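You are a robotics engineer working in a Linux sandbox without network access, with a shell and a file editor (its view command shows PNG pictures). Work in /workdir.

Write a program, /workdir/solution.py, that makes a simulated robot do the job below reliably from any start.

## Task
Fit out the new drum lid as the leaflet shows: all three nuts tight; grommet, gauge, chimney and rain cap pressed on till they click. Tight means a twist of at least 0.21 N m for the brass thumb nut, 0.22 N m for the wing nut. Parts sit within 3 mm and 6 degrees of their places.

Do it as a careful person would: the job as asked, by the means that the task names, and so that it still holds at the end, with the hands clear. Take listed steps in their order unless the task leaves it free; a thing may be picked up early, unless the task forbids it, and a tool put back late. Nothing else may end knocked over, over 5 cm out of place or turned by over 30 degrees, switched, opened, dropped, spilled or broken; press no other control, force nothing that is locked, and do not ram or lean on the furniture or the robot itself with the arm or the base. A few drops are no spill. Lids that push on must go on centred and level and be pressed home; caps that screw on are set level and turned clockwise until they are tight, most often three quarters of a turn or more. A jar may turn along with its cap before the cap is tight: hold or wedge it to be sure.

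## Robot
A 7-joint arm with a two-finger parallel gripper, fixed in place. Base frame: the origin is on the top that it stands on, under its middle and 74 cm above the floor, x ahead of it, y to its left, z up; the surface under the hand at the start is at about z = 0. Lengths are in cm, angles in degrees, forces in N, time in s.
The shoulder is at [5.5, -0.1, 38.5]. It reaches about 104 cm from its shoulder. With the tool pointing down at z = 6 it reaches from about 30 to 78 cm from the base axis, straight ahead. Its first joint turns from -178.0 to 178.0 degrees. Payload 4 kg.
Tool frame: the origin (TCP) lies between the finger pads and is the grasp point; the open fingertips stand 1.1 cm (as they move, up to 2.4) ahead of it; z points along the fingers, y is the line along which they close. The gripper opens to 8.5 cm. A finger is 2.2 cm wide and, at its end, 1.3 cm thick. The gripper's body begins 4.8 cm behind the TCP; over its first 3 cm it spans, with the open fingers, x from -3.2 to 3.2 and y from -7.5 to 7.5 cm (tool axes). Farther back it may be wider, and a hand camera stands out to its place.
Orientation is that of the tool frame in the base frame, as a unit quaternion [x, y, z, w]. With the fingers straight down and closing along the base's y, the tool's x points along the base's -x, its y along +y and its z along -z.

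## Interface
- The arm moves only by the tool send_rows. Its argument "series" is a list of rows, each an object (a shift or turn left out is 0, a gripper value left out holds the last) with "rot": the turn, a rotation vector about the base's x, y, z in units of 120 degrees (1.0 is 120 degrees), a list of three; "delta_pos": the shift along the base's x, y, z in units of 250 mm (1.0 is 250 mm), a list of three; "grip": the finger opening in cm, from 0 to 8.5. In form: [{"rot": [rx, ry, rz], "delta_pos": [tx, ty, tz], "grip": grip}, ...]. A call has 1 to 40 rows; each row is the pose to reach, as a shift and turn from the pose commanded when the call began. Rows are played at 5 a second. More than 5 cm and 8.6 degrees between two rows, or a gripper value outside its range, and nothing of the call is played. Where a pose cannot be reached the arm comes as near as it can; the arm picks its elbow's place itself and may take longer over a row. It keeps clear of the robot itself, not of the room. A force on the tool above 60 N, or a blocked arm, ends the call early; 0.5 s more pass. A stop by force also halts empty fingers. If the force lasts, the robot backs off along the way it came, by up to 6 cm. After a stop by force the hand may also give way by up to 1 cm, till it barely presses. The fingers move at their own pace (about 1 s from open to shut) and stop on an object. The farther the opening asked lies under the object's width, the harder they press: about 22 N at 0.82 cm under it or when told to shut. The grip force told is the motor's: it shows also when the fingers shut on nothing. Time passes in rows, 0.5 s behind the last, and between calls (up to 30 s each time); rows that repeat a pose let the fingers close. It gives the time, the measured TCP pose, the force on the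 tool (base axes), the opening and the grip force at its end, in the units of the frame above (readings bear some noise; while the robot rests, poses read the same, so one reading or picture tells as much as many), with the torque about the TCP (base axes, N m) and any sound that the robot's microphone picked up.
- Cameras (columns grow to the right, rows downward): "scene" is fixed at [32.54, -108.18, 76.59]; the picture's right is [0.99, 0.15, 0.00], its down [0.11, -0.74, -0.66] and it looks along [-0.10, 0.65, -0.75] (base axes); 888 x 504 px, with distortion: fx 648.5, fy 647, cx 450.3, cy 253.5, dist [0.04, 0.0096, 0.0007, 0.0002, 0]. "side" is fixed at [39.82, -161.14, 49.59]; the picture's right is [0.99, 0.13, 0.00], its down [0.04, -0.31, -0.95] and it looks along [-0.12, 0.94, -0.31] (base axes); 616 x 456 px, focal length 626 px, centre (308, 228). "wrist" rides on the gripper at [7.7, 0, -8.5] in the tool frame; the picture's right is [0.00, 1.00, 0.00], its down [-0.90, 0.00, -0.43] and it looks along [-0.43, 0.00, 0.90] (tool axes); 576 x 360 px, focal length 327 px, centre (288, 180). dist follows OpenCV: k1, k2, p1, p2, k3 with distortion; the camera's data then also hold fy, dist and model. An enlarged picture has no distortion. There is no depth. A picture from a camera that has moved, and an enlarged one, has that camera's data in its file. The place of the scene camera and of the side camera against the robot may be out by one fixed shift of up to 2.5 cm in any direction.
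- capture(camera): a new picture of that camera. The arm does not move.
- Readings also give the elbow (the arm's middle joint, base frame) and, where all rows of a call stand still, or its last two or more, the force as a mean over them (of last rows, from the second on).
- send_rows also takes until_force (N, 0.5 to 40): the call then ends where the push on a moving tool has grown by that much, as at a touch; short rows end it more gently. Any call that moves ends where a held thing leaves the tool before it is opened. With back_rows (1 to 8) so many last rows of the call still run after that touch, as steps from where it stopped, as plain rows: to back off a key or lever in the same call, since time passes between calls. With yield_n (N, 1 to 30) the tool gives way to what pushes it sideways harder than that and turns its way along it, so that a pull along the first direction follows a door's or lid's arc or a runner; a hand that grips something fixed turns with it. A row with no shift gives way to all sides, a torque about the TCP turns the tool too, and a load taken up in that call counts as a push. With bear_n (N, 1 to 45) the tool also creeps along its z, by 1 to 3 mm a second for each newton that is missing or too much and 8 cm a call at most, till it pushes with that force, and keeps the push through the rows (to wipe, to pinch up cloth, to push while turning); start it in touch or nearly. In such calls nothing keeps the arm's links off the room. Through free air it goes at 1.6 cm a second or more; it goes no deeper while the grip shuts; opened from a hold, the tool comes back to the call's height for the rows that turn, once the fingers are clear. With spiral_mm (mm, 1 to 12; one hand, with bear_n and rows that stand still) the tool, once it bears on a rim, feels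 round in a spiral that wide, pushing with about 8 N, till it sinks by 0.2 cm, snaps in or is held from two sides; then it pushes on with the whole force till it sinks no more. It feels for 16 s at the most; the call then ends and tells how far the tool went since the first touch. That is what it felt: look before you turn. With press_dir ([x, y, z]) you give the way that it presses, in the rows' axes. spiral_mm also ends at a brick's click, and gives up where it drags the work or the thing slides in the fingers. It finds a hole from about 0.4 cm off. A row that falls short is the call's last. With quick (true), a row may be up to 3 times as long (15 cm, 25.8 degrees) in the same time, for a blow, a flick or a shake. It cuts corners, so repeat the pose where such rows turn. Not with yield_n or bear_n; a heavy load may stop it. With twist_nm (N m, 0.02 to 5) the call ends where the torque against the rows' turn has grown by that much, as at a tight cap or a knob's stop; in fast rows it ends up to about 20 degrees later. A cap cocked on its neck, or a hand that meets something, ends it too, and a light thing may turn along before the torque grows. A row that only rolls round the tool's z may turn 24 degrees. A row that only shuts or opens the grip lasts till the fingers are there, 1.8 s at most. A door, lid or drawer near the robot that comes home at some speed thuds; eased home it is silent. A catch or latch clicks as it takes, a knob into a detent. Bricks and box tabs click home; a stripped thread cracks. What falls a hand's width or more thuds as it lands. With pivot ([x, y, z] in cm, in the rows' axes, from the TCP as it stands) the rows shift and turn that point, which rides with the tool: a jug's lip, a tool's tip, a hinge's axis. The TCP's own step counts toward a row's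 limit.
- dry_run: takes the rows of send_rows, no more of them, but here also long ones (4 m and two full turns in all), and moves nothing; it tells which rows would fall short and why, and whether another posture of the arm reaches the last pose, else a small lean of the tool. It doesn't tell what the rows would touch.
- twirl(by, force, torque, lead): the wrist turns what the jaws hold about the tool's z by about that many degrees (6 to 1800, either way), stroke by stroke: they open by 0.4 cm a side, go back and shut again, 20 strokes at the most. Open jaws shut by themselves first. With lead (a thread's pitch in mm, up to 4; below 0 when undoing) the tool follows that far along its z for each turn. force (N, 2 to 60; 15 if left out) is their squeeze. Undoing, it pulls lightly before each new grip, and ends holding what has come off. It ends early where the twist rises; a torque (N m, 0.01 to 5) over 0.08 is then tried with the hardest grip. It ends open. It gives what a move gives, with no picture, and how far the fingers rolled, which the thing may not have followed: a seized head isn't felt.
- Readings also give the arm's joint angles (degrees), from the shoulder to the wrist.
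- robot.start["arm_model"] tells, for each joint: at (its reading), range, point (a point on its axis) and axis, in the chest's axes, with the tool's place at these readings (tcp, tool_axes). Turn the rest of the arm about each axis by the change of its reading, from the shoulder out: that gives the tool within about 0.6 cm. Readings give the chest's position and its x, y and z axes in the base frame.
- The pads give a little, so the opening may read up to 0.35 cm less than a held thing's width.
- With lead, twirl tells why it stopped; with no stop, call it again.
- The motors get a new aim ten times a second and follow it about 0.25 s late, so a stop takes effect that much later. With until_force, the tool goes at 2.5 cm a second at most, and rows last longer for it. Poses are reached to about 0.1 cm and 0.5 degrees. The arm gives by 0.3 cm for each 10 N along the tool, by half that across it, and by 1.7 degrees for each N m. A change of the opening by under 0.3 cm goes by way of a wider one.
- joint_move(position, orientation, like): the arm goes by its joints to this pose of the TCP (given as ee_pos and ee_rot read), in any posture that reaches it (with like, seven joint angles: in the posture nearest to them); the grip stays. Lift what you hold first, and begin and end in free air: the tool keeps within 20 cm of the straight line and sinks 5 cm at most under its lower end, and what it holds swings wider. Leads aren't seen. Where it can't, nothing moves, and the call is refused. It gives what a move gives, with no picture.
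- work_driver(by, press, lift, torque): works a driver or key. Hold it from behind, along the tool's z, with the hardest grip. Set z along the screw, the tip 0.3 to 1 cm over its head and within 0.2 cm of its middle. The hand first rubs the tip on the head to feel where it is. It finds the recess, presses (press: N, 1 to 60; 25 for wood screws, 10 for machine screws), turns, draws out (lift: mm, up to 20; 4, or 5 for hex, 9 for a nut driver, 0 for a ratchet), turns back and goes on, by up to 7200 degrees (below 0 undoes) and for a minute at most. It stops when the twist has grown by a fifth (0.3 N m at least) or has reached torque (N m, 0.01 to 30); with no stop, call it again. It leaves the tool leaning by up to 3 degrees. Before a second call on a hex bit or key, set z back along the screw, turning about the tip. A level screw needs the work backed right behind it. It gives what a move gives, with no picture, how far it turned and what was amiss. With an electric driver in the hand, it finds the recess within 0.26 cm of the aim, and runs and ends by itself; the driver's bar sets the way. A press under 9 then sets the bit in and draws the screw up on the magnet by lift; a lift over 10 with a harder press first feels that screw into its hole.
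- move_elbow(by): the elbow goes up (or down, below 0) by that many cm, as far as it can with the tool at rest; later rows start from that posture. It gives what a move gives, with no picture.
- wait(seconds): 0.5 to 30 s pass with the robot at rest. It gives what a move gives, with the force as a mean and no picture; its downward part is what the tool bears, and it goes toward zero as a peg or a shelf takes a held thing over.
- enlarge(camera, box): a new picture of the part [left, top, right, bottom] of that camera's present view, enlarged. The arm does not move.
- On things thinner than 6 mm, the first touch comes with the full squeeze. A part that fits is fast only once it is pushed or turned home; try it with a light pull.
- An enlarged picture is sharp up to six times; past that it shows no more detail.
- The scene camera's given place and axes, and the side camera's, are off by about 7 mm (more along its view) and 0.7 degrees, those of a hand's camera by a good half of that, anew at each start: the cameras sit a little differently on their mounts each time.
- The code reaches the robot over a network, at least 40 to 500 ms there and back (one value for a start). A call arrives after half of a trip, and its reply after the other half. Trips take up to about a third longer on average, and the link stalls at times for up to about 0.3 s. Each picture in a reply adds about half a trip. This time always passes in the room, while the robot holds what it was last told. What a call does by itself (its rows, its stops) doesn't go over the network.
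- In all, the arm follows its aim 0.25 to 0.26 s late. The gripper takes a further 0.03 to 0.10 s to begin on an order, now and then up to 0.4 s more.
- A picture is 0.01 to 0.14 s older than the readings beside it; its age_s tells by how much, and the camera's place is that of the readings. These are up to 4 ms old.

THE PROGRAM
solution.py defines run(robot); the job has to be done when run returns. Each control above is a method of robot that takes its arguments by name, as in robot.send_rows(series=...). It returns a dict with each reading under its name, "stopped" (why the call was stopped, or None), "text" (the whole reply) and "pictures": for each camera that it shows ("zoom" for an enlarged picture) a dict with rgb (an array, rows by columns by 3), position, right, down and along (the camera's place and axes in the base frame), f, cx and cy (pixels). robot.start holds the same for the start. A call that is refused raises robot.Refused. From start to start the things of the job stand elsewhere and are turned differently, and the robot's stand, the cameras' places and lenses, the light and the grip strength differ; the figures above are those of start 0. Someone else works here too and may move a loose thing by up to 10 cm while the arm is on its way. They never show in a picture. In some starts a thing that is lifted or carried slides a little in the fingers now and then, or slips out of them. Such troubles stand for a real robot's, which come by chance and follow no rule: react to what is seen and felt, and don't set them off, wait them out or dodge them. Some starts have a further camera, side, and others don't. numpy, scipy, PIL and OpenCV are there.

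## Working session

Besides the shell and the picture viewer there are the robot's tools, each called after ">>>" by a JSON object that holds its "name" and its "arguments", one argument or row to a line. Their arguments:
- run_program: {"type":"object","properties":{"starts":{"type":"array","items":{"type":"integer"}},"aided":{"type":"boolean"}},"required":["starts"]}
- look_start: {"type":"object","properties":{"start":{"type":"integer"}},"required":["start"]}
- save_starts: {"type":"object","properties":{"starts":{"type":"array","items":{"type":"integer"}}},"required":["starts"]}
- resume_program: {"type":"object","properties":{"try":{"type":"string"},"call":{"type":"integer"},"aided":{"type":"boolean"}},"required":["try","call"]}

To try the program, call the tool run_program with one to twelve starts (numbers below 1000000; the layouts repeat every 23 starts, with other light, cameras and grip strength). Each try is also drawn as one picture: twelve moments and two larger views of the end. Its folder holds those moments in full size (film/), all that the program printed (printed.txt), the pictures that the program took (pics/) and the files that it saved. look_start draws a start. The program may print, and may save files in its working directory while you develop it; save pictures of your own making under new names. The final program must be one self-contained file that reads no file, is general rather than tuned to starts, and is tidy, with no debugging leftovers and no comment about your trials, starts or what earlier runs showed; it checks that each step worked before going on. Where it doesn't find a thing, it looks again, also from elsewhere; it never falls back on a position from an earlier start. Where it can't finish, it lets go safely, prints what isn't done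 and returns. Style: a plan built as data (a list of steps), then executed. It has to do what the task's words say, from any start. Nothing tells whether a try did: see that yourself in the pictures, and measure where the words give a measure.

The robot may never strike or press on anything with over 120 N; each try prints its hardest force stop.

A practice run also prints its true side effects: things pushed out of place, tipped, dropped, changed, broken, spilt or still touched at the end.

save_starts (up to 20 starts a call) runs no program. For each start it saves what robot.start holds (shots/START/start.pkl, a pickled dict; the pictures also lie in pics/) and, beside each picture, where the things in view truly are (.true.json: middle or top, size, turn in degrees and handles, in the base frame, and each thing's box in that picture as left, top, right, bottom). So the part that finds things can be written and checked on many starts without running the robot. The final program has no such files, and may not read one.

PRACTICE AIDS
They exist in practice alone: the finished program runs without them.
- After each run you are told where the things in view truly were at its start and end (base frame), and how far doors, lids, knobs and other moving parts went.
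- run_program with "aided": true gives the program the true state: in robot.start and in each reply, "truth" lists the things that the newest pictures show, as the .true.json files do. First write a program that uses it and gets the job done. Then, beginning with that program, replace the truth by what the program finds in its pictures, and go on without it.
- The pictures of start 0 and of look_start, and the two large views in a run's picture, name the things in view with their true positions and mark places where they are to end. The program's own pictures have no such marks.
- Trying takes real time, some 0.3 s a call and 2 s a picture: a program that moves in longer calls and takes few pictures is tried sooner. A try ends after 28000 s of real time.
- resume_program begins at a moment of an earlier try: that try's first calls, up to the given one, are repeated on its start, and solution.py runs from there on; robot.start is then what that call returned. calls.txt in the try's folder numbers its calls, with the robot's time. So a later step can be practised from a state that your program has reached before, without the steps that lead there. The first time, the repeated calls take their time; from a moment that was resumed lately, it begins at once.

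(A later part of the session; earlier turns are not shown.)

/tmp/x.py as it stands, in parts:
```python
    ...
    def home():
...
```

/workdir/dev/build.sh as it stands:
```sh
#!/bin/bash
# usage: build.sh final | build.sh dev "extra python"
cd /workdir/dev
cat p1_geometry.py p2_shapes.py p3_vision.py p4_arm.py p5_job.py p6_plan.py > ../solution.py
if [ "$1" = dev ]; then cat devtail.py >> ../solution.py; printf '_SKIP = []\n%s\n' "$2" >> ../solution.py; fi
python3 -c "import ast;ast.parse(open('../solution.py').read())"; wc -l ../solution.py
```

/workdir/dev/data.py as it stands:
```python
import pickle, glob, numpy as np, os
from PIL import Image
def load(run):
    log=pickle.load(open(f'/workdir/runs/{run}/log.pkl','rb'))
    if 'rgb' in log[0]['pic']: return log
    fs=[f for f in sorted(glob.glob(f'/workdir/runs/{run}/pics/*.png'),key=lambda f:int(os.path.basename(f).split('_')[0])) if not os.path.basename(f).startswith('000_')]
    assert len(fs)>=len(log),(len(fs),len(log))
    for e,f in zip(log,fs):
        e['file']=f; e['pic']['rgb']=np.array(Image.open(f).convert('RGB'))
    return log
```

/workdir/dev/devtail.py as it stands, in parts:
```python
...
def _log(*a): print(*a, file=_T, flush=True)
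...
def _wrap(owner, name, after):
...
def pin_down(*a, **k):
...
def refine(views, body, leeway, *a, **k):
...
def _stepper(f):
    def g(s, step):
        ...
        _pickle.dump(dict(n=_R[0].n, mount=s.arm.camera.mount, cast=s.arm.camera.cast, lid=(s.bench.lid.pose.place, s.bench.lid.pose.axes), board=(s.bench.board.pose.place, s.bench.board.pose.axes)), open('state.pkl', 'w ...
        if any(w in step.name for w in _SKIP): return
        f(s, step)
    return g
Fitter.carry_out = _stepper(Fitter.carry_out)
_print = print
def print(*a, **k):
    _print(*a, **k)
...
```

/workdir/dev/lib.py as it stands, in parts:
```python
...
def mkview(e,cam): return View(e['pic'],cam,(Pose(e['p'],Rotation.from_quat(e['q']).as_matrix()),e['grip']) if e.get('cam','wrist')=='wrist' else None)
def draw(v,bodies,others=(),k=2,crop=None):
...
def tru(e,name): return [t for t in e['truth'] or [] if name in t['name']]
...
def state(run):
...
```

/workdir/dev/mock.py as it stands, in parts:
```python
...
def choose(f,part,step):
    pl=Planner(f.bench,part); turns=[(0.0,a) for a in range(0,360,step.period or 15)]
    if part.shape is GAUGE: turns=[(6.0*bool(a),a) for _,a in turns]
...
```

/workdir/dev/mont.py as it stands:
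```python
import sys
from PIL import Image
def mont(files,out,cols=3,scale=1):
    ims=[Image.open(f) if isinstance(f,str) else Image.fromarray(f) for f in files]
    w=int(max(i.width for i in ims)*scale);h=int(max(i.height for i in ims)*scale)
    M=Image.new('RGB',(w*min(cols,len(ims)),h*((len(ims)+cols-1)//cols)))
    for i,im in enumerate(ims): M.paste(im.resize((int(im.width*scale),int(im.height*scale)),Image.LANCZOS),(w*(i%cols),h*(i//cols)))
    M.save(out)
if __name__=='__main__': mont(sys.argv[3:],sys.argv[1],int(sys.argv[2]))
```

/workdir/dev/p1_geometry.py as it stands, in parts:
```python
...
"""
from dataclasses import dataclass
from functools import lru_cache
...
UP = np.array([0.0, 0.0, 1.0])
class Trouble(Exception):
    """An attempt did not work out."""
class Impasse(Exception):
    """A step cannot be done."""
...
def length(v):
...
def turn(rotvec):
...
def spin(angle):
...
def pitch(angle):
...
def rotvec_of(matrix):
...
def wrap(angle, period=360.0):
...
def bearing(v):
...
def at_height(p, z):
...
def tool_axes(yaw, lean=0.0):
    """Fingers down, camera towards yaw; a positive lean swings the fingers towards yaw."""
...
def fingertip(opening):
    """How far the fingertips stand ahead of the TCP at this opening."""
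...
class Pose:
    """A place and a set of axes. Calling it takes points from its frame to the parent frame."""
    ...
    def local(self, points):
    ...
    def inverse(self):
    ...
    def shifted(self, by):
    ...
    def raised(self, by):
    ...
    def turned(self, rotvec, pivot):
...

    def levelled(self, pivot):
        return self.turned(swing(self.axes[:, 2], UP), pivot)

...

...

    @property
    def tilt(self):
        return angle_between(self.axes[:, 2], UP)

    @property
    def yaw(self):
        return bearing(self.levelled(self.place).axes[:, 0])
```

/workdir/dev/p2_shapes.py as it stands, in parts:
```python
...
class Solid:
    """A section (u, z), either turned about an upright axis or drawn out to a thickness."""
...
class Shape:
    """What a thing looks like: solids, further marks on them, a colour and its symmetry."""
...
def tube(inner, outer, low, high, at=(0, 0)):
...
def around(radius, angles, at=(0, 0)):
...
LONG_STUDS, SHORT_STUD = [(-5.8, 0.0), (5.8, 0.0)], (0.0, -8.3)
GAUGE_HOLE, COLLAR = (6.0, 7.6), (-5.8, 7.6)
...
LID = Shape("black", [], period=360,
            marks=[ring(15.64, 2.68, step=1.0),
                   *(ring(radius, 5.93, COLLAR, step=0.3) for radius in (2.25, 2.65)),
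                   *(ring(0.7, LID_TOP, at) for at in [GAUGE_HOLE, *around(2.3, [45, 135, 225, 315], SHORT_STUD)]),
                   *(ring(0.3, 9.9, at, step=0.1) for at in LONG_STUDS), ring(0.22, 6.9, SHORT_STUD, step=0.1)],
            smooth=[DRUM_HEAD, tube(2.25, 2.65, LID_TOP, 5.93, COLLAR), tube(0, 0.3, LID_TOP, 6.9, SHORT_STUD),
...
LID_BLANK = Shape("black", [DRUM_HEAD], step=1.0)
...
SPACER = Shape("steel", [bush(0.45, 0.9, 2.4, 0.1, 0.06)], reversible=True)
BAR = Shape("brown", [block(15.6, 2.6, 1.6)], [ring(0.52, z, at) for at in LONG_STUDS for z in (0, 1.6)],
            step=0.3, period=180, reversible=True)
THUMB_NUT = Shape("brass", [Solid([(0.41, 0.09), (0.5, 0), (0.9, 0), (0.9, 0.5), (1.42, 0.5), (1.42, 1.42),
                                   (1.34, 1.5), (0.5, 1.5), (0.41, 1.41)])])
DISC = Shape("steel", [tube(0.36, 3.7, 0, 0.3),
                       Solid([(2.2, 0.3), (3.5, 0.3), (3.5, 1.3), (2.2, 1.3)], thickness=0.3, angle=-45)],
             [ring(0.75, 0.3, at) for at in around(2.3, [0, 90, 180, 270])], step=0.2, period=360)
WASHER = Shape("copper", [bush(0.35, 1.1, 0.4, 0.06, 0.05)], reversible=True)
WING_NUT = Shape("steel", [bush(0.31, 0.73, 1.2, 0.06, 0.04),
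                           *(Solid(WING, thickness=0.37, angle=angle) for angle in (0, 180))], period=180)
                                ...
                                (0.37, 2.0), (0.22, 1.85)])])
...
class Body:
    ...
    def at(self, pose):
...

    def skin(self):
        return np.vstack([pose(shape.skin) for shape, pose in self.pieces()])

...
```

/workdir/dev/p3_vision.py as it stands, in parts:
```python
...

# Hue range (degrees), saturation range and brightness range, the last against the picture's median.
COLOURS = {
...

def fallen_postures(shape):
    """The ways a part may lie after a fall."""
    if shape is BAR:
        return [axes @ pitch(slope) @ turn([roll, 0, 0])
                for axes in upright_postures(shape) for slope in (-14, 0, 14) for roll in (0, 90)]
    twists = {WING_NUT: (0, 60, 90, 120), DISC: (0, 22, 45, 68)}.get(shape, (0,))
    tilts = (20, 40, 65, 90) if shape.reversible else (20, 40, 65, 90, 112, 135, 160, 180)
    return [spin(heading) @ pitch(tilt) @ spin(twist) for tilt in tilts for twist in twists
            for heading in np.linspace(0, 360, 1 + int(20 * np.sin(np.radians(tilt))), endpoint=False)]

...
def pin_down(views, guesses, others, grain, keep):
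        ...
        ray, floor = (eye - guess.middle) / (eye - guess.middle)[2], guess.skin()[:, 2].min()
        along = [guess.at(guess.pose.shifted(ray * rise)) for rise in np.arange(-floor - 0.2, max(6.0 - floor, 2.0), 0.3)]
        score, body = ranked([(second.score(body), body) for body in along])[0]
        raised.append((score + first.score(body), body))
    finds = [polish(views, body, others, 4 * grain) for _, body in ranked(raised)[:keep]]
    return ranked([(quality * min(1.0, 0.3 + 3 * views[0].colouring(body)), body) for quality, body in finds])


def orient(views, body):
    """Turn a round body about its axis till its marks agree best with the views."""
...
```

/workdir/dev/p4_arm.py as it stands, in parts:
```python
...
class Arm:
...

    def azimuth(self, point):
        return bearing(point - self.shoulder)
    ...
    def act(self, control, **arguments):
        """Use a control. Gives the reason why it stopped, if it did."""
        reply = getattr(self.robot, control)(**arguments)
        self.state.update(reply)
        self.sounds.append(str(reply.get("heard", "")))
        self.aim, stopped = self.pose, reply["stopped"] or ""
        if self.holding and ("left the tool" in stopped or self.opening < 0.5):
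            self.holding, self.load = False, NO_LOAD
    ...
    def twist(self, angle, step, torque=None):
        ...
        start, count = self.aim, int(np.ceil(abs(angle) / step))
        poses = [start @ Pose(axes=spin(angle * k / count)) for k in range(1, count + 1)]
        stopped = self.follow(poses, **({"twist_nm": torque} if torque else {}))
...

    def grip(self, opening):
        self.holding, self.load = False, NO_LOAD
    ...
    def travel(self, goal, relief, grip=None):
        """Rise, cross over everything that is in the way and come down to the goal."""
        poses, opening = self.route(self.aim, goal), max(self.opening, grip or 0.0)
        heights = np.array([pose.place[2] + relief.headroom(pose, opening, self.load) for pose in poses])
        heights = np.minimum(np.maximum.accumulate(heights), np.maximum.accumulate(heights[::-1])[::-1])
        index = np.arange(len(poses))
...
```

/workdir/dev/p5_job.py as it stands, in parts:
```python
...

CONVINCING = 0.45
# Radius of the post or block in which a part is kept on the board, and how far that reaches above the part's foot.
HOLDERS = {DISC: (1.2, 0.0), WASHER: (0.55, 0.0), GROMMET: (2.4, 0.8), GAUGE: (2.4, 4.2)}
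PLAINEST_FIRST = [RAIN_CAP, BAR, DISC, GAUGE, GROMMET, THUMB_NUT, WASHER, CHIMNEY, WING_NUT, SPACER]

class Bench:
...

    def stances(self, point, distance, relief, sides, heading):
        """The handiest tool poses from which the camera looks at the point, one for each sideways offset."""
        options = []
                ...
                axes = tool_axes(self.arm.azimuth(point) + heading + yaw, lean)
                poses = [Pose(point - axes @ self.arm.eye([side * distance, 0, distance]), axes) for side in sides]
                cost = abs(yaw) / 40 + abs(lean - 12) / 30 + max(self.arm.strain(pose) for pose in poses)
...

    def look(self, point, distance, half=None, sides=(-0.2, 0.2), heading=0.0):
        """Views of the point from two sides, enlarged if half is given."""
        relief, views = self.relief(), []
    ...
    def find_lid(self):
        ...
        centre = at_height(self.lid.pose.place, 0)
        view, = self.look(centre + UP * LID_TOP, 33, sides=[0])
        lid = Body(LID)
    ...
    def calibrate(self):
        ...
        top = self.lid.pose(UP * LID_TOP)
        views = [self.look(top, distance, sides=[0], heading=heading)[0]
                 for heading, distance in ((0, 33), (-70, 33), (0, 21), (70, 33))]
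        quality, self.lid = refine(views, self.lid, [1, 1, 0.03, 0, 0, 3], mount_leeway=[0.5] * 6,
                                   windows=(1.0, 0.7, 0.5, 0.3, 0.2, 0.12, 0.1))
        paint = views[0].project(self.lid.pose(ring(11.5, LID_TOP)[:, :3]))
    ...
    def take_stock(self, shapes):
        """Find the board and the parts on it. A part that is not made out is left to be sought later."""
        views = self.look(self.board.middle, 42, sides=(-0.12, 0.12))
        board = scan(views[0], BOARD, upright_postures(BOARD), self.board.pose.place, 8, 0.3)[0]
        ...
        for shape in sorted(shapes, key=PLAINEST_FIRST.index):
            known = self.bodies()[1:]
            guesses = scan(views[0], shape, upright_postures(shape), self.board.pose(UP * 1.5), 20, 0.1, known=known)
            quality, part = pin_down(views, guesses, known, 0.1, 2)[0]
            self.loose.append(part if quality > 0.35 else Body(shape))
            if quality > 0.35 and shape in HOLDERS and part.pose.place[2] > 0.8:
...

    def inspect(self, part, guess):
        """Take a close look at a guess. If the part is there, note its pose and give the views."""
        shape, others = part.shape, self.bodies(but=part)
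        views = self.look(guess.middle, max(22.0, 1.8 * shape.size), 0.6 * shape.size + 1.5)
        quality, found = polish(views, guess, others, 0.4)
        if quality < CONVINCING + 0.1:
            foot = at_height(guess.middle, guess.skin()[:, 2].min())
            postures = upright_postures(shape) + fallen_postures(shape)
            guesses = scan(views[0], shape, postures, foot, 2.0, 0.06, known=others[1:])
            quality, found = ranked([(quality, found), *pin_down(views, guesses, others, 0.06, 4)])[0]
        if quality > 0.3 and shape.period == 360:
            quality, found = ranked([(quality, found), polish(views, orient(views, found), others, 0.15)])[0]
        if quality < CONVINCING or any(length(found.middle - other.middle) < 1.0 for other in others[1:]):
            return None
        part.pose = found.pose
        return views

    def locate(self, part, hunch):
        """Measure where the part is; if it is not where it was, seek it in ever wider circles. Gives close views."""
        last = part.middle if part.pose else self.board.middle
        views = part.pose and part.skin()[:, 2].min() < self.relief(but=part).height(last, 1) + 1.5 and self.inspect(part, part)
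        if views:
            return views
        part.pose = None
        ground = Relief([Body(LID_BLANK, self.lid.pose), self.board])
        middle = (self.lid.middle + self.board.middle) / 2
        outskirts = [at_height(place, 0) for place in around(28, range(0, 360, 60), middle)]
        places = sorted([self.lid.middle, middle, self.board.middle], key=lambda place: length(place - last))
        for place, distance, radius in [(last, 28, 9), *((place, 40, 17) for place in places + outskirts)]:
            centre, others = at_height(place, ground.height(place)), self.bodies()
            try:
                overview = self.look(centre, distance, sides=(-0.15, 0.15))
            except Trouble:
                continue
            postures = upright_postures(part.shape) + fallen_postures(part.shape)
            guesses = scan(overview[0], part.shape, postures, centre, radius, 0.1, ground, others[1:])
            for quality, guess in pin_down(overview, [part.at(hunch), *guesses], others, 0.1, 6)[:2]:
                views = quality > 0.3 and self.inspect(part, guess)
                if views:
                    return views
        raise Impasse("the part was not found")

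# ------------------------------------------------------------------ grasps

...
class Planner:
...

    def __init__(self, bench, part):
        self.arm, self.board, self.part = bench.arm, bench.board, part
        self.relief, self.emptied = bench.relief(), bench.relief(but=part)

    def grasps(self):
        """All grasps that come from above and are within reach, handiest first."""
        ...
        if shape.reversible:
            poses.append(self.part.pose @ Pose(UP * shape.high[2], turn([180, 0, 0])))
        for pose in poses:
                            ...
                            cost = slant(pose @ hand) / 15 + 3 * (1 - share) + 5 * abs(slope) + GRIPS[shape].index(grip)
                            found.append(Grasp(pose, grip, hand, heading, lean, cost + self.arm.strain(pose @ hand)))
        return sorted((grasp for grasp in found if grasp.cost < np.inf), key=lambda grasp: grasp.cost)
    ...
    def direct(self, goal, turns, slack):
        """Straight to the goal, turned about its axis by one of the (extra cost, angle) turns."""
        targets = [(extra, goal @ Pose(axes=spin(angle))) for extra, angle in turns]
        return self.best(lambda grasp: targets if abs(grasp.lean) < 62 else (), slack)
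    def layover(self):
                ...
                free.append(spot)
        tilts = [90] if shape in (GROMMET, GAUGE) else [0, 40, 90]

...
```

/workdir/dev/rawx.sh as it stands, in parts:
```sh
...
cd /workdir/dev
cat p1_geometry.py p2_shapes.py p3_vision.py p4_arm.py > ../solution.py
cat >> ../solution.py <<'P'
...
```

```bash
cd /workdir/dev; export OMP_NUM_THREADS=1; cat > t11.py <<'E'
from lib import *
TAB=Shape('steel',[DISC.solids[1]],step=0.1)
ims=[]
for run in ('013_start4','013_start3','013_start7'):
    L,cam,lid,board=state(run)
    E=[(i,e) for i,e in enumerate(L) if 'disc' in e['tag'] and e['cam']=='wrist' and e['pic']['f']>400 and e['grip']>8.4 and tru(e,'disc')]
    for (i,a),(j,b) in zip(E,E[1:]):
        t=tru(a,'disc')[0]
        if j!=i+1 or abs(a['p'][2]-b['p'][2])>1 or length(np.array(a['p'])-b['p'])<6 or b['n']!=a['n']+2: continue
        V=[mkview(a,cam),mkview(b,cam)]
        foot=np.array(t['centre'])-[0,0,.65]
        g=scan(V[0],DISC,upright_postures(DISC)+fallen_postures(DISC),foot,2.0,0.06)
        q,f=pin_down(V,g,[],0.06,4)[0]
        out=[]
        for p in (f.pose,f.pose@Pose(UP*0.3,turn([180,0,0]))):
            qs=[]
            for k in range(4):
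                pose=p@Pose(axes=spin(90*k))
                qs.append((refine(V,f.at(pose),[.01]*3+[0]*3,windows=(0.08,))[0],refine(V,Body(TAB,pose),[.01]*3+[0]*3,[f.at(pose)],windows=(0.08,))[0]))
            out.append(f't{p.tilt:.0f} '+' '.join(f'{x:.2f}/{y:.2f}' for x,y in qs))
        print(run[4:],i,t['centre'],t['tilt'],f'q{q:.2f}',' | '.join(out)); ims.append(draw(V[0],[f],k=1,crop=5))
cv2.imwrite('/tmp/a.png',np.hstack([cv2.resize(i,(260,260)) for i in ims[:6]])[...,::-1])
E
python3 t11.py
```

```text
start4 48 [36.1, -49.5, 2.9] 0 q0.74 t178 0.40/0.00 0.40/0.00 0.40/0.00 0.40/0.00 | t2 0.23/0.08 0.24/0.09 0.23/0.07 0.23/0.10
start4 51 [36.0, -49.5, 2.9] 0 q0.67 t179 0.48/0.00 0.48/0.00 0.48/0.00 0.48/0.00 | t1 0.27/0.05 0.27/0.06 0.28/0.11 0.27/0.04
start4 54 [27.2, -57.6, 1.4] 168 q0.67 t168 0.51/0.00 0.52/0.00 0.51/0.13 0.52/0.00 | t12 0.31/0.03 0.32/0.02 0.32/0.05 0.31/0.01
start4 58 [27.2, -57.6, 1.4] 168 q0.61 t12 0.61/0.04 0.60/0.02 0.60/0.01 0.60/0.01 | t168 0.61/0.00 0.61/0.00 0.61/0.38 0.60/0.04
start4 61 [32.3, -55.7, 4.6] 90 q0.22 t89 0.22/0.11 0.20/0.05 0.21/0.07 0.21/0.02 | t91 0.20/0.05 0.22/0.09 0.22/0.09 0.22/0.15
start4 64 [38.5, -60.6, 1.7] 0 q0.75 t180 0.52/0.00 0.52/0.00 0.52/0.00 0.52/0.00 | t0 0.29/0.06 0.30/0.07 0.28/0.01 0.30/0.12
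start3 55 [36.1, -49.5, 2.9] 0 q0.71 t179 0.40/0.00 0.40/0.00 0.40/0.00 0.40/0.00 | t1 0.23/0.07 0.23/0.09 0.22/0.07 0.22/0.06
start3 60 [8.6, -37.7, 5.2] 0 q0.69 t180 0.41/0.00 0.41/0.00 0.41/0.00 0.41/0.12 | t0 0.24/0.11 0.25/0.10 0.25/0.10 0.25/0.14
start7 65 [36.1, -49.5, 2.9] 0 q0.71 t179 0.45/0.00 0.45/0.00 0.45/0.00 0.45/0.00 | t1 0.26/0.06 0.26/0.09 0.26/0.08 0.25/0.06
start7 70 [9.0, -38.9, 5.2] 0 q0.74 t180 0.44/0.00 0.45/0.00 0.44/0.00 0.44/0.00 | t0 0.26/0.08 0.26/0.10 0.26/0.10 0.26/0.11
```

```bash
cd /workdir/dev; export OMP_NUM_THREADS=1; sed -i 's/\[ring(0.75, 0.3, at) for at in around(2.3, \[0, 90, 180, 270\])\], step=0.2/[ring(0.75, z, at) for at in around(2.3, [0, 90, 180, 270]) for z in (0, 0.3)], step=0.2/' p2_shapes.py; sed -i 's/\[.01\]\*3+\[0\]\*3,windows=(0.08,))\[0\],/[.3]*3+[0,0,5],windows=(0.15,0.1,0.08,0.06))[0],/; s/windows=(0.08,))\[0\]))/windows=(0.06,))[0]))/' t11.py; python3 t11.py
```

```text
start4 48 [36.1, -49.5, 2.9] 0 q0.60 t178 0.60/0.00 0.59/0.00 0.59/0.00 0.60/0.00 | t2 0.55/0.22 0.54/0.04 0.53/0.04 0.53/0.08
start4 51 [36.0, -49.5, 2.9] 0 q0.59 t178 0.59/0.00 0.59/0.00 0.58/0.00 0.59/0.00 | t2 0.52/0.05 0.53/0.07 0.54/0.28 0.53/0.03
start4 54 [27.2, -57.6, 1.4] 168 q0.64 t167 0.64/0.00 0.63/0.37 0.64/0.00 0.64/0.00 | t13 0.57/0.01 0.57/0.04 0.57/0.02 0.57/0.02
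start4 58 [27.2, -57.6, 1.4] 168 q0.68 t168 0.69/0.00 0.68/0.00 0.68/0.38 0.67/0.04 | t12 0.61/0.04 0.61/0.02 0.61/0.01 0.61/0.01
start4 61 [32.3, -55.7, 4.6] 90 q0.19 t90 0.19/0.10 0.21/0.26 0.19/0.07 0.19/0.07 | t90 0.19/0.08 0.19/0.13 0.19/0.04 0.19/0.14
start4 64 [38.5, -60.6, 1.7] 0 q0.69 t0 0.63/0.39 0.59/0.06 0.59/0.03 0.60/0.03 | t180 0.67/0.00 0.67/0.00 0.66/0.00 0.66/0.00
start3 55 [36.1, -49.5, 2.9] 0 q0.62 t178 0.62/0.00 0.62/0.00 0.62/0.00 0.62/0.00 | t2 0.57/0.26 0.55/0.04 0.55/0.06 0.55/0.06
start3 60 [8.6, -37.7, 5.2] 0 q0.68 t179 0.68/0.00 0.68/0.00 0.68/0.00 0.67/0.31 | t1 0.60/0.03 0.60/0.02 0.64/0.30 0.61/0.02
start7 65 [36.1, -49.5, 2.9] 0 q0.64 t178 0.63/0.00 0.64/0.00 0.63/0.00 0.64/0.00 | t2 0.56/0.04 0.57/0.06 0.59/0.26 0.57/0.04
start7 70 [9.0, -38.9, 5.2] 0 q0.68 t179 0.68/0.00 0.68/0.00 0.68/0.00 0.68/0.00 | t1 0.61/0.05 0.61/0.03 0.63/0.22 0.61/0.02
```

View /tmp/a.png

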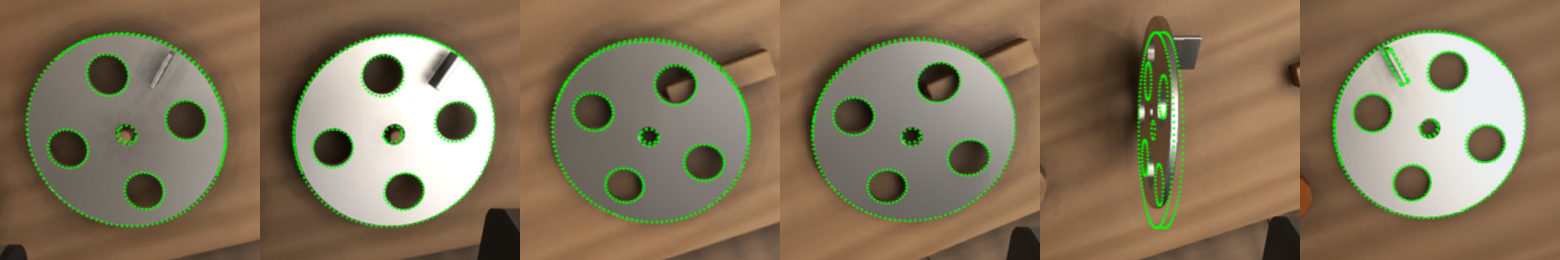

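```bash
cd /workdir/dev; export OMP_NUM_THREADS=1; mkdir -p bak; cp p*.py bak/; python3 - <<'E'
import re
def sub(f, a, b, n=1):
    s = open(f).read(); assert s.count(a) >= 1, (f, a); open(f, 'w').write(s.replace(a, b) if n == 0 else s.replace(a, b, n))
# shapes
sub('p2_shapes.py', '''DISC = Shape("steel", [tube(0.36, 3.7, 0, 0.3),
                       Solid([(2.2, 0.3), (3.5, 0.3), (3.5, 1.3), (2.2, 1.3)], thickness=0.3, angle=-45)],
''', '''TAB = Shape("steel", [Solid([(2.2, 0.3), (3.5, 0.3), (3.5, 1.3), (2.2, 1.3)], thickness=0.3, angle=-45)], step=0.1)
DISC = Shape("steel", [tube(0.36, 3.7, 0, 0.3), *TAB.solids],
''')
sub('p1_geometry.py', '''    def levelled(self, pivot):''', '''    def spun(self, angle):
        return self @ Pose(axes=spin(angle))

    def flipped(self, thickness):
        """Upside down, for a thing that reaches from z = 0 to this thickness."""
        return self @ Pose(UP * thickness, turn([180, 0, 0]))

    def levelled(self, pivot):''')
# vision
s = open('p3_vision.py').read()
s = s[:s.index('def orient(')] + '''def seek(views, shape, postures, centre, radius, grain, ground, others, keep, hunches=()):
    """Scan one view and, if nothing convincing turns up there, the other. Gives the fitted finds, best first."""
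    finds, parts = [], [body for body in others if body.shape is not LID]
    for pair in (views, views[::-1]):
        guesses = scan(pair[0], shape, postures, centre, radius, grain, ground, parts)
        finds = ranked(finds + pin_down(pair, [*hunches, *guesses], others, grain, keep))
        if finds[0][0] > CONVINCING:
            break
    return finds


def orient(views, body):
    """Turn a round body about its axis till its marks agree best with the views."""
    patches = [Patch(view, body.shape.colour, body.middle, body.shape.size, 0.04) for view in views]
    twins = [body.at(body.pose.spun(angle)) for angle in range(0, 360, 3)]
    return max(twins, key=lambda twin: sum(patch.score(twin) for patch in patches))


def place_tab(views, disc):
    """Tell by its tab how the disc is turned; if no tab shows, it lies upside down."""
    faces = [disc.pose, disc.pose.flipped(0.3)]
    poses = [face.spun(angle) for face in faces if face.tilt < 110 for angle in (0, 90, 180, 270)]
    quality, tab = ranked([refine(views, Body(TAB, pose), [0.02] * 3 + [0] * 3, [disc.at(pose)], windows=(0.1, 0.06))
                           for pose in poses])[0]
    return disc.at(tab.pose if quality > 0.14 else max(faces, key=lambda face: face.tilt))


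def recognise(views, guess, others):
    """Polish a guess and, for a round thing with marks, find out how it is turned."""
    quality, body = polish(views, guess, others, 0.4)
    if quality > 0.3 and body.shape in (DISC, GAUGE):
        body = place_tab(views, body) if body.shape is DISC else orient(views, body)
        again, body = polish(views, body, others, 0.15)
        quality = max(quality, again)
    return quality, body
'''
s = s.replace('''# Hue range (degrees)''', '''# The share of a thing's outline that a picture has to bear out.
CONVINCING = 0.45
# Hue range (degrees)''')
s = s.replace('''        along = [guess.at(guess.pose.shifted(ray * rise)) for rise in np.arange(-floor - 0.2, max(6.0 - floor, 2.0), 0.3)]
        score, body = ranked([(second.score(body), body) for body in along])[0]
''', '''        rises = np.arange(-floor - 0.2, max(6.0 - floor, 2.0), 0.3)
        along = [guess.at(guess.pose.shifted(ray * rise)) for rise in rises]
        score, body = ranked([(second.score(body) - 0.005 * abs(rise), body) for rise, body in zip(rises, along)])[0]
''')
s = s.replace('''    return ranked([(quality * min(1.0, 0.3 + 3 * views[0].colouring(body)), body) for quality, body in finds])''',
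'''    return ranked([(quality * min(1.0, 0.3 + 3 * views[0].colouring(body)), body) for quality, body in finds])''')
open('p3_vision.py', 'w').write(s)
# bench
sub('p5_job.py', 'CONVINCING = 0.45\n', '')
sub('p5_job.py', '''    def stances(self, point, distance, relief, sides, heading):
        """The handiest tool poses from which the camera looks at the point, one for each sideways offset."""''',
'''    def ground(self):
        return Relief([Body(LID_BLANK, self.lid.pose), self.board])

    def stances(self, point, distance, relief, spots, heading):
        """The handiest tool poses from which the camera sees the point at these spots of its picture."""''')
sub('p5_job.py', '''self.arm.eye([side * distance, 0, distance]), axes) for side in sides]''', '''self.arm.eye(np.array([*spot, 1]) * distance), axes) for spot in spots]''')
sub('p5_job.py', 'relief, sides, heading)', 'relief, spots, heading)', 0)
sub('p5_job.py', '''half=None, sides=(-0.2, 0.2), heading=0.0):
        """Views of the point from two sides, enlarged if half is given."""''', '''spots, half=None, heading=0.0):
        """A view of the point for each of the spots, enlarged if half is given."""''')
sub('p5_job.py', '33, sides=[0])', '33, CENTRED)')
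sub('p5_job.py', 'distance, sides=[0], heading=heading)', 'distance, CENTRED, heading=heading)')
sub('p5_job.py', '''        quality, self.lid = refine(views, self.lid, [1, 1, 0.03, 0, 0, 3], mount_leeway=[0.5] * 6,
                                   windows=(1.0, 0.7, 0.5, 0.3, 0.2, 0.12, 0.1))''', '''        self.lid = refine(views, self.lid, [1, 1, 0.03, 0, 0, 3], mount_leeway=[0.5] * 6,
                          windows=(1.0, 0.7, 0.5, 0.3, 0.2, 0.12, 0.1))[1]''')
sub('p5_job.py', '42, sides=(-0.12, 0.12))', '43, OVERVIEW)')
sub('p5_job.py', '''            known = self.bodies()[1:]
            guesses = scan(views[0], shape, upright_postures(shape), self.board.pose(UP * 1.5), 20, 0.1, known=known)
            quality, part = pin_down(views, guesses, known, 0.1, 2)[0]
''', '''            quality, part = seek(views, shape, upright_postures(shape), self.board.pose(UP * 1.5), 20, 0.1,
                                 None, self.bodies(), 2)[0]
''')
sub('p5_job.py', '''PLAINEST_FIRST =''', '''# Where in the picture a point is to show, as the tangents of its angles to the right and downwards.
CENTRED, CLOSE_UP, OVERVIEW = [(0, 0)], [(-0.2, 0), (0.2, 0)], [(-0.14, -0.12), (0.14, -0.12)]
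PLAINEST_FIRST =''')
s = open('p5_job.py').read()
a, b = s.index('    def inspect('), s.index('# ------------------------------------------------------------------ grasps')
s = s[:a] + '''    def inspect(self, part, guess):
        """Take a close look at a guess. If the part is there, note its pose and give the views."""
        shape, others = part.shape, self.bodies(but=part)
        views = self.look(guess.middle, max(22.0, 1.8 * shape.size), CLOSE_UP, 0.6 * shape.size + 1.5)
        quality, found = recognise(views, guess, others)
        if quality < CONVINCING + 0.1:
            foot = at_height(guess.middle, guess.lowest[2])
            guesses = scan(views[0], shape, any_postures(shape), foot, 2.0, 0.06, known=others[1:])
            rival = pin_down(views, guesses, others, 0.06, 4)[0][1]
            quality, found = ranked([(quality, found), recognise(views, rival, others)])[0]
        if quality < CONVINCING or any(length(found.middle - other.middle) < 1.0 for other in others[1:]):
            return None
        sunk = -self.ground().gap(found.lowest[None])
        part.pose = found.pose.raised(sunk if 0 < sunk < 0.35 else 0.0)
        return views

    def locate(self, part, hunch):
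        """Measure where the part is; if it is not where it was, seek it in ever wider circles. Gives close views."""
        last = part.middle if part.pose else self.board.middle
        if part.pose and part.lowest[2] < self.relief(but=part).height(last, 1) + 1.5:
            views = self.inspect(part, part)
            if views:
                return views
        part.pose, ground = None, self.ground()
        middle = (self.lid.middle + self.board.middle) / 2
        outskirts = [at_height(place, 0) for place in around(28, range(0, 360, 60), middle)]
        places = sorted([self.lid.middle, middle, self.board.middle], key=lambda place: length(place - last))
        for place, distance, radius in [(last, 30, 11), *((place, 40, 17) for place in places + outskirts)]:
            centre = at_height(place, ground.height(place))
            try:
                overview = self.look(centre, distance, OVERVIEW)
            except Trouble:
                continue
            finds = seek(overview, part.shape, any_postures(part.shape), centre, radius, 0.1,
                         ground, self.bodies(), 6, [part.at(hunch)])
            for quality, guess in finds[:2]:
                views = quality > 0.3 and self.inspect(part, guess)
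                if views:
                    return views
        raise Impasse("the part was not found")


''' + s[b:]
s = s.replace('poses.append(self.part.pose @ Pose(UP * shape.high[2], turn([180, 0, 0])))', 'poses.append(self.part.pose.flipped(shape.high[2]))')
s = s.replace('goal @ Pose(axes=spin(angle))', 'goal.spun(angle)')
s = s.replace('tilts = [90] if shape in (GROMMET, GAUGE) else [0, 40, 90]', 'tilts = {GROMMET: [90], GAUGE: [90], DISC: [0, 35, 68]}.get(shape, [0, 40, 90])')
open('p5_job.py', 'w').write(s)
sub('p3_vision.py', '''def fallen_postures(shape):
    """The ways a part may lie after a fall."""
    if shape is BAR:
        return [axes @ pitch(slope) @ turn([roll, 0, 0])
                for axes in upright_postures(shape) for slope in (-14, 0, 14) for roll in (0, 90)]''', '''def any_postures(shape):
    """The ways a part may stand or, after a fall, lie."""
    upright = upright_postures(shape)
    if shape is BAR:
        return [axes @ pitch(slope) @ turn([roll, 0, 0])
                for axes in upright for slope in (-14, 0, 14) for roll in (0, 90)]''')
sub('p3_vision.py', '''    return [spin(heading) @ pitch(tilt) @ spin(twist) for tilt in tilts for twist in twists
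            for heading in np.linspace(0, 360, 1 + int(20 * np.sin(np.radians(tilt))), endpoint=False)]''',
'''    return upright + [spin(heading) @ pitch(tilt) @ spin(twist) for tilt in tilts for twist in twists
                      for heading in np.linspace(0, 360, 1 + int(20 * np.sin(np.radians(tilt))), endpoint=False)]''')
sub('p3_vision.py', 'guess.skin()[:, 2].min()', 'guess.lowest[2]')
sub('p2_shapes.py', '''    def skin(self):
        return np.vstack([pose(shape.skin)''', '''    @property
    def lowest(self):
        skin = self.skin()
        return skin[skin[:, 2].argmin()]

    def skin(self):
        return np.vstack([pose(shape.skin)''')
# arm
sub('p4_arm.py', '''        self.sounds.append(str(reply.get("heard", "")))''', '''        self.sounds += str(reply.get("heard", "")).replace(",", " ").split()''')
sub('p4_arm.py', 'start @ Pose(axes=spin(angle * k / count))', 'start.spun(angle * k / count)')
sub('p4_arm.py', '''    def grip(self, opening):''', '''    @property
    def torque(self):
        """The torque with which the hand twists clockwise."""
        return -float(self.pose.axes[:, 2] @ self.state["wrist_torque"])

    def grip(self, opening):''')
E
grep -n "fallen_postures\|sides=" p*.py mock.py t7.py
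```

```text
(no output)
```

```bash
cd /workdir/dev; export OMP_NUM_THREADS=1; cat > p6_plan.py <<'E'
# ------------------------------------------------------------------ the work

@dataclass(frozen=True)
class Step:
    """One step of the leaflet. Heights are those of the part's foot in the lid's frame."""
    name: str
    shape: Shape
    spot: tuple
    mouth: float             # where the part first meets its stud or hole
    seat: float              # where it ends
    fastening: str = ""      # "screw", "press" (while held), "push" (after letting go) or none
    period: int = 0          # if given, the part is lined up with the lid to a multiple of this angle
    stacked: bool = False    # it goes onto the pressed-in part of the step before

    @property
    def entered(self):
        """A part that is less than this far above its seat has found the way in."""
        return 0.75 * (self.mouth - self.seat)


PLAN = [
    Step("first spacer", SPACER, LONG_STUDS[0], 9.9, 4.5),
    Step("second spacer", SPACER, LONG_STUDS[1], 9.9, 4.5),
    Step("handle bar", BAR, (0.0, 0.0), 9.9, 6.9, period=180),
    Step("first thumb nut", THUMB_NUT, LONG_STUDS[0], 9.9, 8.5, "screw"),
    Step("second thumb nut", THUMB_NUT, LONG_STUDS[1], 9.9, 8.5, "screw"),
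    Step("damper disc", DISC, SHORT_STUD, 6.9, 4.5, period=360),
    Step("washer", WASHER, SHORT_STUD, 6.9, 4.8),
    Step("wing nut", WING_NUT, SHORT_STUD, 6.9, 5.2, "screw"),
    Step("grommet", GROMMET, GAUGE_HOLE, 4.5, 3.7, "press"),
    Step("gauge", GAUGE, GAUGE_HOLE, 5.7, 1.5, "press", stacked=True),
    Step("chimney", CHIMNEY, COLLAR, 5.93, 4.5, "press"),
    Step("rain cap", RAIN_CAP, COLLAR, 11.5, 10.3, "push", stacked=True),
]
TIGHT = 0.3
# How far above its seat the fingertips take a nut to turn it.
TURNING_HEIGHT = {THUMB_NUT: 0.45, WING_NUT: 0.78}
# Sideways offsets at which the way in is felt for, one after the other.
PROBES = [(0, 0), (0, 0), *around(0.13, [0, 180, 90, 270]), *around(0.25, range(30, 390, 60))]


class Fitter:
    """Carries out the steps of the plan."""

    def __init__(self, robot):
        self.arm = Arm(robot)
        self.bench = Bench(self.arm)
        self.held, self.picks = None, []

    def goal(self, step):
        return self.bench.lid.pose @ Pose([*step.spot, step.seat])

    def height_left(self, part, step):
        """How far the part is above its seat; infinite unless it sits squarely over it."""
        offset = self.goal(step).inverse() @ part.pose
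        if part.shape.reversible and offset.tilt > 90:
            offset = offset.flipped(part.shape.high[2])
        square = offset.tilt < 5 and (not step.period or abs(wrap(offset.yaw, step.period)) < 3)
        return abs(offset.place[2]) if square and length(offset.place[:2]) < 0.5 else np.inf

    def carry_out(self, step):
        """Look at the part and do what it needs next, till it is seen on its seat and is fast.

        Gives False if the part under it came loose instead, so that the step before has to be done again.
        """
        arm, bench, fast = self.arm, self.bench, False
        part = min((part for part in bench.loose if part.shape is step.shape),
                   key=lambda part: length(part.middle - bench.lid.middle) if part.pose else np.inf)
        arm.sounds, self.picks = [], []
        for _ in range(14):
            try:
                views = bench.locate(part, self.goal(step))
                left = self.height_left(part, step)
                if step.stacked and "pop" in arm.sounds:
                    if "snap" in arm.sounds:
                        raise Impasse(f"the part under the {step.name} came loose")
                    if length((part.middle - self.goal(step).place)[:2]) > part.shape.size:
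                        bench.unfit()
                        return False
                    self.lay_over(part, views)
                elif left < 0.3 and (fast or not step.fastening):
                    bench.fit(part, [*step.spot, step.seat])
                    return True
                elif left < step.entered and step.fastening == "screw":
                    fast = self.tighten(part, step)
                elif left < step.entered and step.fastening == "push":
                    fast = self.push(part)
                else:
                    fast = self.transfer(part, step, views)
            except Trouble as trouble:
                print(f"{step.name}: {trouble}; trying again")
                self.back_off()
        raise Impasse(f"too many attempts at the {step.name} failed")

    def transfer(self, part, step, views):
        """Take the part to its place, or lay it down for a better grasp. Tells whether it clicked home."""
        planner = Planner(self.bench, part, self.picks)
        turns = [(6.0 if angle and part.shape is GAUGE else 0.0, angle) for angle in range(0, 360, step.period or 15)]
        choice = planner.direct(self.goal(step), turns, 0.05 if step.fastening == "press" else 0.35)
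        if not choice:
            self.lay_over(part, views)
            return False
        grasp, target = choice
        self.pick(part, grasp, views, planner)
        self.insert(step, self.goal(step).inverse() @ target, planner.emptied)
        fast = step.fastening == "press" and self.press()
        self.let_go()
        if step.fastening == "push":
            part.pose = target.raised(0.2)
        return fast or self.arm.clicked

    def lay_over(self, part, views):
        """Put the part down on a free spot of the board, as upright as can be."""
        planner = Planner(self.bench, part, self.picks)
        choice = planner.layover()
        if not choice:
            raise Impasse("a part lies where the hand cannot take it")
        grasp, target = choice
        self.pick(part, grasp, views, planner)
        self.set_down(target @ grasp.hand)

    def pick(self, part, grasp, views, planner):
        """Check once more from just above that the part is there, take it and draw it clear."""
        arm, part.pose = self.arm, grasp.pose
        tool = part.pose @ grasp.hand
        self.picks.append(tool)
        arm.travel(tool.raised(planner.relief.headroom(tool, grasp.opening)), planner.relief, grasp.opening)
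        near, others = arm.picture(part.middle, 0.6 * part.shape.size + 1.0), self.bench.bodies(but=part)
        if refine([near], part, [0.1, 0.1, 0.1, 0, 0, 0], others)[0] < 0.25:
            raise Trouble("the part is no longer where it was")
        leeway = [0.2, 0.2, 0.2, 0, 0, 2 if part.shape.period else 0]
        part.pose = refine([*views, near], part, leeway, others, part.pose.axes, (0.2, 0.12, 0.08, 0.06))[1].pose
        tool = part.pose @ grasp.hand
        arm.move(Pose(at_height(tool.place, arm.aim.place[2]), tool.axes))
        if arm.feel(tool.raised(0.5), 0.5, 5.0) or arm.feel(tool, 0.12, 2.5):
            if arm.pose.place[2] > tool.place[2] + 0.45:
                raise Trouble("the fingers met something on the way down")
            arm.move(arm.aim.raised(0.03 + fingertip(grasp.grip.width) - fingertip(grasp.opening)))
        self.picks[-1] = arm.pose
        arm.grip(0.0)
        if abs(arm.opening - grasp.grip.width) > 0.45:
            arm.grip(grasp.opening)
            raise Trouble("the fingers missed the part")
        held = grasp.hand.inverse().shifted(tool.local(self.picks[-1].place) * [-1, 0, -1])
        self.held, arm.holding, arm.load = (part, held), True, held(part.shape.specks)
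        if arm.feel(arm.aim.raised(planner.emptied.headroom(arm.aim, grasp.opening, arm.load)), 0.5, 8.0):
            self.let_go()
            raise Trouble("the part is stuck")

    def check_hold(self, view):
        """Measure how the part sits between the pads: as expected, unless another pose fits clearly better."""
        part, held = self.held
        tool, others = self.arm.pose, [self.bench.lid]
        expected = part.at(tool @ held)
        quality, body = refine([view], expected, [0.05, 0.03, 0.05, 0.3, 0.7, 0.3], others, tool.axes,
                               (0.15, 0.1, 0.06))
        shifted = [expected.pose.turned(tool.axes[:, 1] * angle, tool(UP * 1.5)).shifted(-UP * drop)
                   for angle in (0, -8, 8, -18, 18) for drop in (0.0, 0.35, 0.7, 1.1)]
        rival, other = ranked([refine([view], part.at(pose), [0.3, 0.05, 0.3, 0.5, 6, 0.5], others, tool.axes)
                               for pose in shifted])[0]
        if rival > 1.25 * quality:
            body = other
        self.held = part, tool.inverse() @ body.pose
        return body

    def insert(self, step, target, relief):
        """Line the part up over its place, feel for the way in and lower it."""
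        arm, bench, rise = self.arm, self.bench, step.mouth - step.seat
        for probe in PROBES:
            part, held = self.held
            hover = (self.goal(step) @ target).raised(rise + 2.5) @ held.inverse()
            if length(arm.aim.place - hover.place) > 4.0:
                arm.travel(hover, relief)
            else:
                arm.move(hover, 1.0)
            near = arm.picture((arm.pose @ held)(UP * (part.shape.high[2] - 2.5) / 2), 0.5 * part.shape.size + 2.0)
            if not bench.follow_lid([arm.picture(), near], [self.check_hold(near)]):
                if not bench.find_lid():
                    raise Trouble("the lid is no longer where it was")
                relief = bench.relief(but=part)
                continue
            seated = (self.goal(step) @ target @ self.held[1].inverse()).shifted(at_height(probe, 0))
            arm.settle(seated.raised(rise + 0.35))
            if step.fastening == "push":
                # The chimney gives at a slight push from the side, so the cap is only started on it.
                arm.feel(seated.raised(rise - 0.15), 0.1, 1.2)
                return
            if self.sink(seated, rise) < step.entered:
                return
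        raise Trouble("the part would not go on")

    def sink(self, seated, rise):
        """Lower the hand, giving way to sideways forces, till it gets no farther. Gives the height left."""
        arm, seat, level = self.arm, seated.place[2], np.inf
        for depth, pace in ((rise - 0.8, 0.1), (0.5, 0.3), (-0.3, 0.1)):
            while arm.aim.place[2] > seat + depth + 0.1 and not arm.clicked:
                if not arm.feel(Pose(at_height(seated.place, seat + depth), seated.axes), pace, 4.0) or arm.clicked:
                    break
                if arm.pose.place[2] > level - 0.08:
                    return arm.pose.place[2] - seat
                level, pace = arm.pose.place[2], 0.1
                seated = Pose(arm.pose.place + 0.02 * arm.force(), seated.axes)
        return arm.pose.place[2] - seat

    def press(self):
        """Press the held part home, no harder than it takes. Tells whether it clicked or stands a light pull."""
        arm = self.arm
        for force in (8.0, 14.0, 22.0):
            if not arm.clicked:
                arm.feel(arm.aim.raised(-2.0), 0.1, force)
        return arm.clicked or arm.feel(arm.aim.raised(0.6), 0.1, 4.0)

    def push(self, part):
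        """Push a part home with the closed fingertips on the middle of its top. Tells whether it clicked."""
        arm, relief, top = self.arm, self.bench.relief(), part.pose(UP * part.shape.high[2])
        postures = [tool_axes(arm.azimuth(top) + yaw, lean) for yaw in range(-90, 91, 30) for lean in range(-16, 17, 4)]
        tool = min((Pose(top - axes[:, 2] * fingertip(0.0), axes) for axes in postures),
                   key=lambda pose: arm.strain(pose) + slant(pose) / 8)
        arm.travel(tool.raised(relief.headroom(tool, 0.0)), relief, 0.0)
        arm.settle(tool.raised(0.6))
        for force in (1.5, 1.5, 3.0, 6.0):
            if not arm.clicked:
                arm.feel(tool.raised(-0.8), 0.08, force)
        arm.move(arm.aim.raised(2.0), 1.0)
        return arm.clicked

    def let_go(self):
        """Open the fingers just enough and draw them off upwards."""
        (part, held), self.held = self.held, None
        part.pose = self.arm.pose @ held
        self.arm.grip(self.arm.opening + GAPE)
        self.arm.move(self.arm.aim.raised(2.0), 1.0)

    def set_down(self, tool):
        """Put the held part down with the hand at about this pose."""
        relief = self.bench.relief(but=self.held[0])
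        self.arm.travel(tool.raised(relief.headroom(tool, self.arm.opening, self.arm.load)), relief)
        if not self.arm.feel(tool.raised(0.5), 0.4, 4.0):
            self.arm.feel(tool.raised(-1.0), 0.1, 2.5)
        self.let_go()

    def back_off(self):
        """After trouble, put a part that is still held back where it came from, or else straight down."""
        arm = self.arm
        with suppress(Trouble):
            if arm.holding:
                self.set_down(self.picks[-1])
        with suppress(Trouble):
            if arm.holding:
                arm.feel(Pose(at_height(arm.aim.place, 0), arm.aim.axes), 0.3, 3.0)
        with suppress(Trouble):
            if self.held:
                self.let_go()

    def tighten(self, nut, step):
        """Turn a nut down its stud in half turns. Tells whether it got tight."""
        arm, width, opening = self.arm, GRIPS[nut.shape][0].width, 2 * nut.shape.high[0] + 1.1
        place = at_height(nut.pose.place, self.goal(step).place[2] + TURNING_HEIGHT[nut.shape] + fingertip(width))
        end = arm.azimuth(place) - 100
        sweep = 20 + (nut.pose.yaw - end - 20) % 180 if nut.shape.period else 180
        arm.travel(Pose(place + UP * 3.5, tool_axes(end + sweep)), self.bench.relief(), opening)
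        if arm.feel(Pose(place, arm.aim.axes), 0.3, 4.0):
            raise Trouble("the fingers met something on the way down")
        for _ in range(24):
            arm.grip(0.0)
            if abs(arm.opening - width) > 0.6:
                arm.grip(opening)
                raise Trouble("the fingers missed the nut")
            arm.move(arm.aim.raised(-0.1))
            tight = arm.twist(sweep, 20.0, 0.12) and self.draw_up()
            arm.grip(opening)
            if tight:
                nut.pose = Pose(at_height(place, self.goal(step).place[2]), spin(bearing(arm.pose.axes[:, 0])))
                return True
            past = wrap(bearing(arm.aim.axes[:, 0]) - end - 90) + 90
            sweep = 20 + (past - 20) % 180
            if sweep > past + 90:
                arm.twist(-180.0, 22.0)
            arm.settle(Pose(place, tool_axes(end + sweep)))
        return False

    def draw_up(self):
        """Turn on little by little till the twist reads tight. Tells whether it did."""
        for _ in range(24):
            self.arm.twist(2.0, 2.0)
            if self.arm.torque >= TIGHT:
                return True
        return False


def run(robot):
    fitter, done, setbacks = Fitter(robot), 0, 0
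    try:
        fitter.bench.survey([step.shape for step in PLAN])
        while done < len(PLAN):
            if fitter.carry_out(PLAN[done]):
                done += 1
            else:
                done, setbacks = done - 1, setbacks + 1
                print(f"{PLAN[done].name}: came loose; fitting it again")
            if setbacks > 3:
                raise Impasse("a part keeps coming loose")
    except (Trouble, Impasse) as reason:
        print(f"Stopped: {reason}. Not done: {', '.join(step.name for step in PLAN[done:])}.")
    with suppress(Trouble):
        fitter.arm.move(fitter.arm.aim.raised(6.0))
E
python3 - <<'E'
def sub(f, a, b, n=1):
    s = open(f).read(); assert s.count(a) >= 1, (f, a); open(f, 'w').write(s.replace(a, b) if n == 0 else s.replace(a, b, n))
sub('p1_geometry.py', 'from dataclasses', 'from contextlib import suppress\nfrom dataclasses')
sub('p4_arm.py', '''        reply = getattr(self.robot, control)(**arguments)
''', '''        try:
            reply = getattr(self.robot, control)(**arguments)
        except self.robot.Refused as refusal:
            raise Trouble(f"a move was refused: {refusal}") from refusal
''')
sub('p4_arm.py', '''    def azimuth(self, point):''', '''    @property
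    def clicked(self):
        """Whether a joint was heard to snap shut, and not to pop open since."""
        return [sound for sound in self.sounds if sound in ("snap", "pop")][-1:] == ["snap"]

    def azimuth(self, point):''')
sub('p4_arm.py', '''        poses, opening = self.route(self.aim, goal), max(self.opening, grip or 0.0)
        heights = np.array([pose.place[2] + relief.headroom(pose, opening, self.load) for pose in poses])
''', '''        poses, openings = self.route(self.aim, goal), {self.opening, self.opening if grip is None else grip}
        heights = np.array([pose.place[2] + max(relief.headroom(pose, opening, self.load) for opening in openings)
                            for pose in poses])
''')
sub('p5_job.py', '''    def stances(self''', '''    def fit(self, part, seat):
        """From now on the part belongs to the lid."""
        self.loose.remove(part)
        part.pose = Pose(seat, spin(part.pose.yaw - self.lid.pose.yaw))
        self.lid.fitted.append(part)

    def unfit(self):
        """The part fitted last is loose again."""
        part = self.lid.fitted.pop()
        part.pose = self.lid.pose @ part.pose
        self.loose.append(part)

    def stances(self''')
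sub('p5_job.py', '''    def __init__(self, bench, part):
        self.arm, self.board, self.part = bench.arm, bench.board, part
''', '''    def __init__(self, bench, part, tried):
        self.arm, self.board, self.part, self.tried = bench.arm, bench.board, part, tried
''')
sub('p5_job.py', '''cost + self.arm.strain(pose @ hand)))''', '''cost + self.dislike(pose @ hand)))''')
sub('p5_job.py', '''    def grasps(self):''', '''    def dislike(self, tool):
        """The arm's strain, and more for each earlier attempt that had the fingers in the same places."""
        return self.arm.strain(tool) + 3 * sum(
            length(tool.place - other.place) < 2.5 and abs(tool.axes[:, 1] @ other.axes[:, 1]) > 0.9 for other in self.tried)

    def grasps(self):''')
sub('mock.py', 'Planner(f.bench,part)', 'Planner(f.bench,part,[])')
# dev tail
sub('devtail.py', '''        if any(w in step.name for w in _SKIP): return
        f(s, step)
''', '''        if any(w in step.name for w in _SKIP): return True
        _drops[0] = _DROPS
        try: return f(s, step)
        except Impasse as e:
            if not _DROPS: raise
            print('FAILED', step.name, e)
            for grp in (PLAN[:5], PLAN[5:8], PLAN[8:10], PLAN[10:]):
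                if step in grp: _SKIP.extend(x.name for x in grp)
            return True
''')
sub('devtail.py', '_print = print\n', '''_DROPS = 0; _drops = [0]; _fuse = [None]; _rng = [None]
_fo = Arm.follow
def _follow(s, poses, grip=None, **limit):
    if not s.holding: _fuse[0] = None
    elif _drops[0]:
        if _rng[0] is None: _rng[0] = np.random.default_rng(int(abs(s.robot.start['ee_pos'][0]) * 1000) + _SEED)
        if _fuse[0] is None: _fuse[0] = int(_rng[0].integers(3, 25))
        if _fuse[0] < len(poses):
            k = max(_fuse[0] - 1, 0); _drops[0] -= 1
            rows = [{"delta_pos": ((p.place - s.aim.place) / 25).tolist(), "rot": (rotvec_of(p.axes @ s.aim.axes.T) / 120).tolist(), **({'grip': min(8.5, s.opening + 0.7)} if i >= k else {})} for i, p in enumerate((poses + [poses[-1]] * 2)[:k + 3])]
            s.holding = False; s.act('send_rows', series=rows); s.load = NO_LOAD; _log('DROP at', s.pose.place)
            raise Trouble('dropped on purpose')
        _fuse[0] -= len(poses)
    return _fo(s, poses, grip, **limit)
Arm.follow = _follow; _SEED = 0
_wrap(Fitter, 'draw_up', lambda r, s: f'{r} torque {s.arm.torque:.2f}')
_print = print
''')
E
./build.sh dev ""; python3 mock.py 2>&1 | grep -v look | tail -12 | cut -c1-150
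```

```text
1576 ../solution.py
[42.08 31.44 30.95] [ 5.47 -0.11 38.46] [ 7.62  0.02 -8.31] [[-0.   -0.9  -0.43]
 [ 1.    0.   -0.  ]
 [ 0.   -0.43  0.9 ]]
[ 37.8   21.73  42.72 -91.84]
[ 39.11  20.87  46.5  101.36]
[ 73.2    0.    84.59 -41.14]
[51.57  6.17 37.35 14.22]
first spacer lean -8 head 330 w 1.8 tips 1.10 cost 0.5 pick [63.  1. 58. -7.] place [32.  2. 16.  2.] tilt 0 yaw -46 4.4
Traceback (most recent call last):
  File "/workdir/dev/mock.py", line 28, in <module>
  File "p5_job", line 44, in stances
TypeError: Value after * must be an iterable, not float
```

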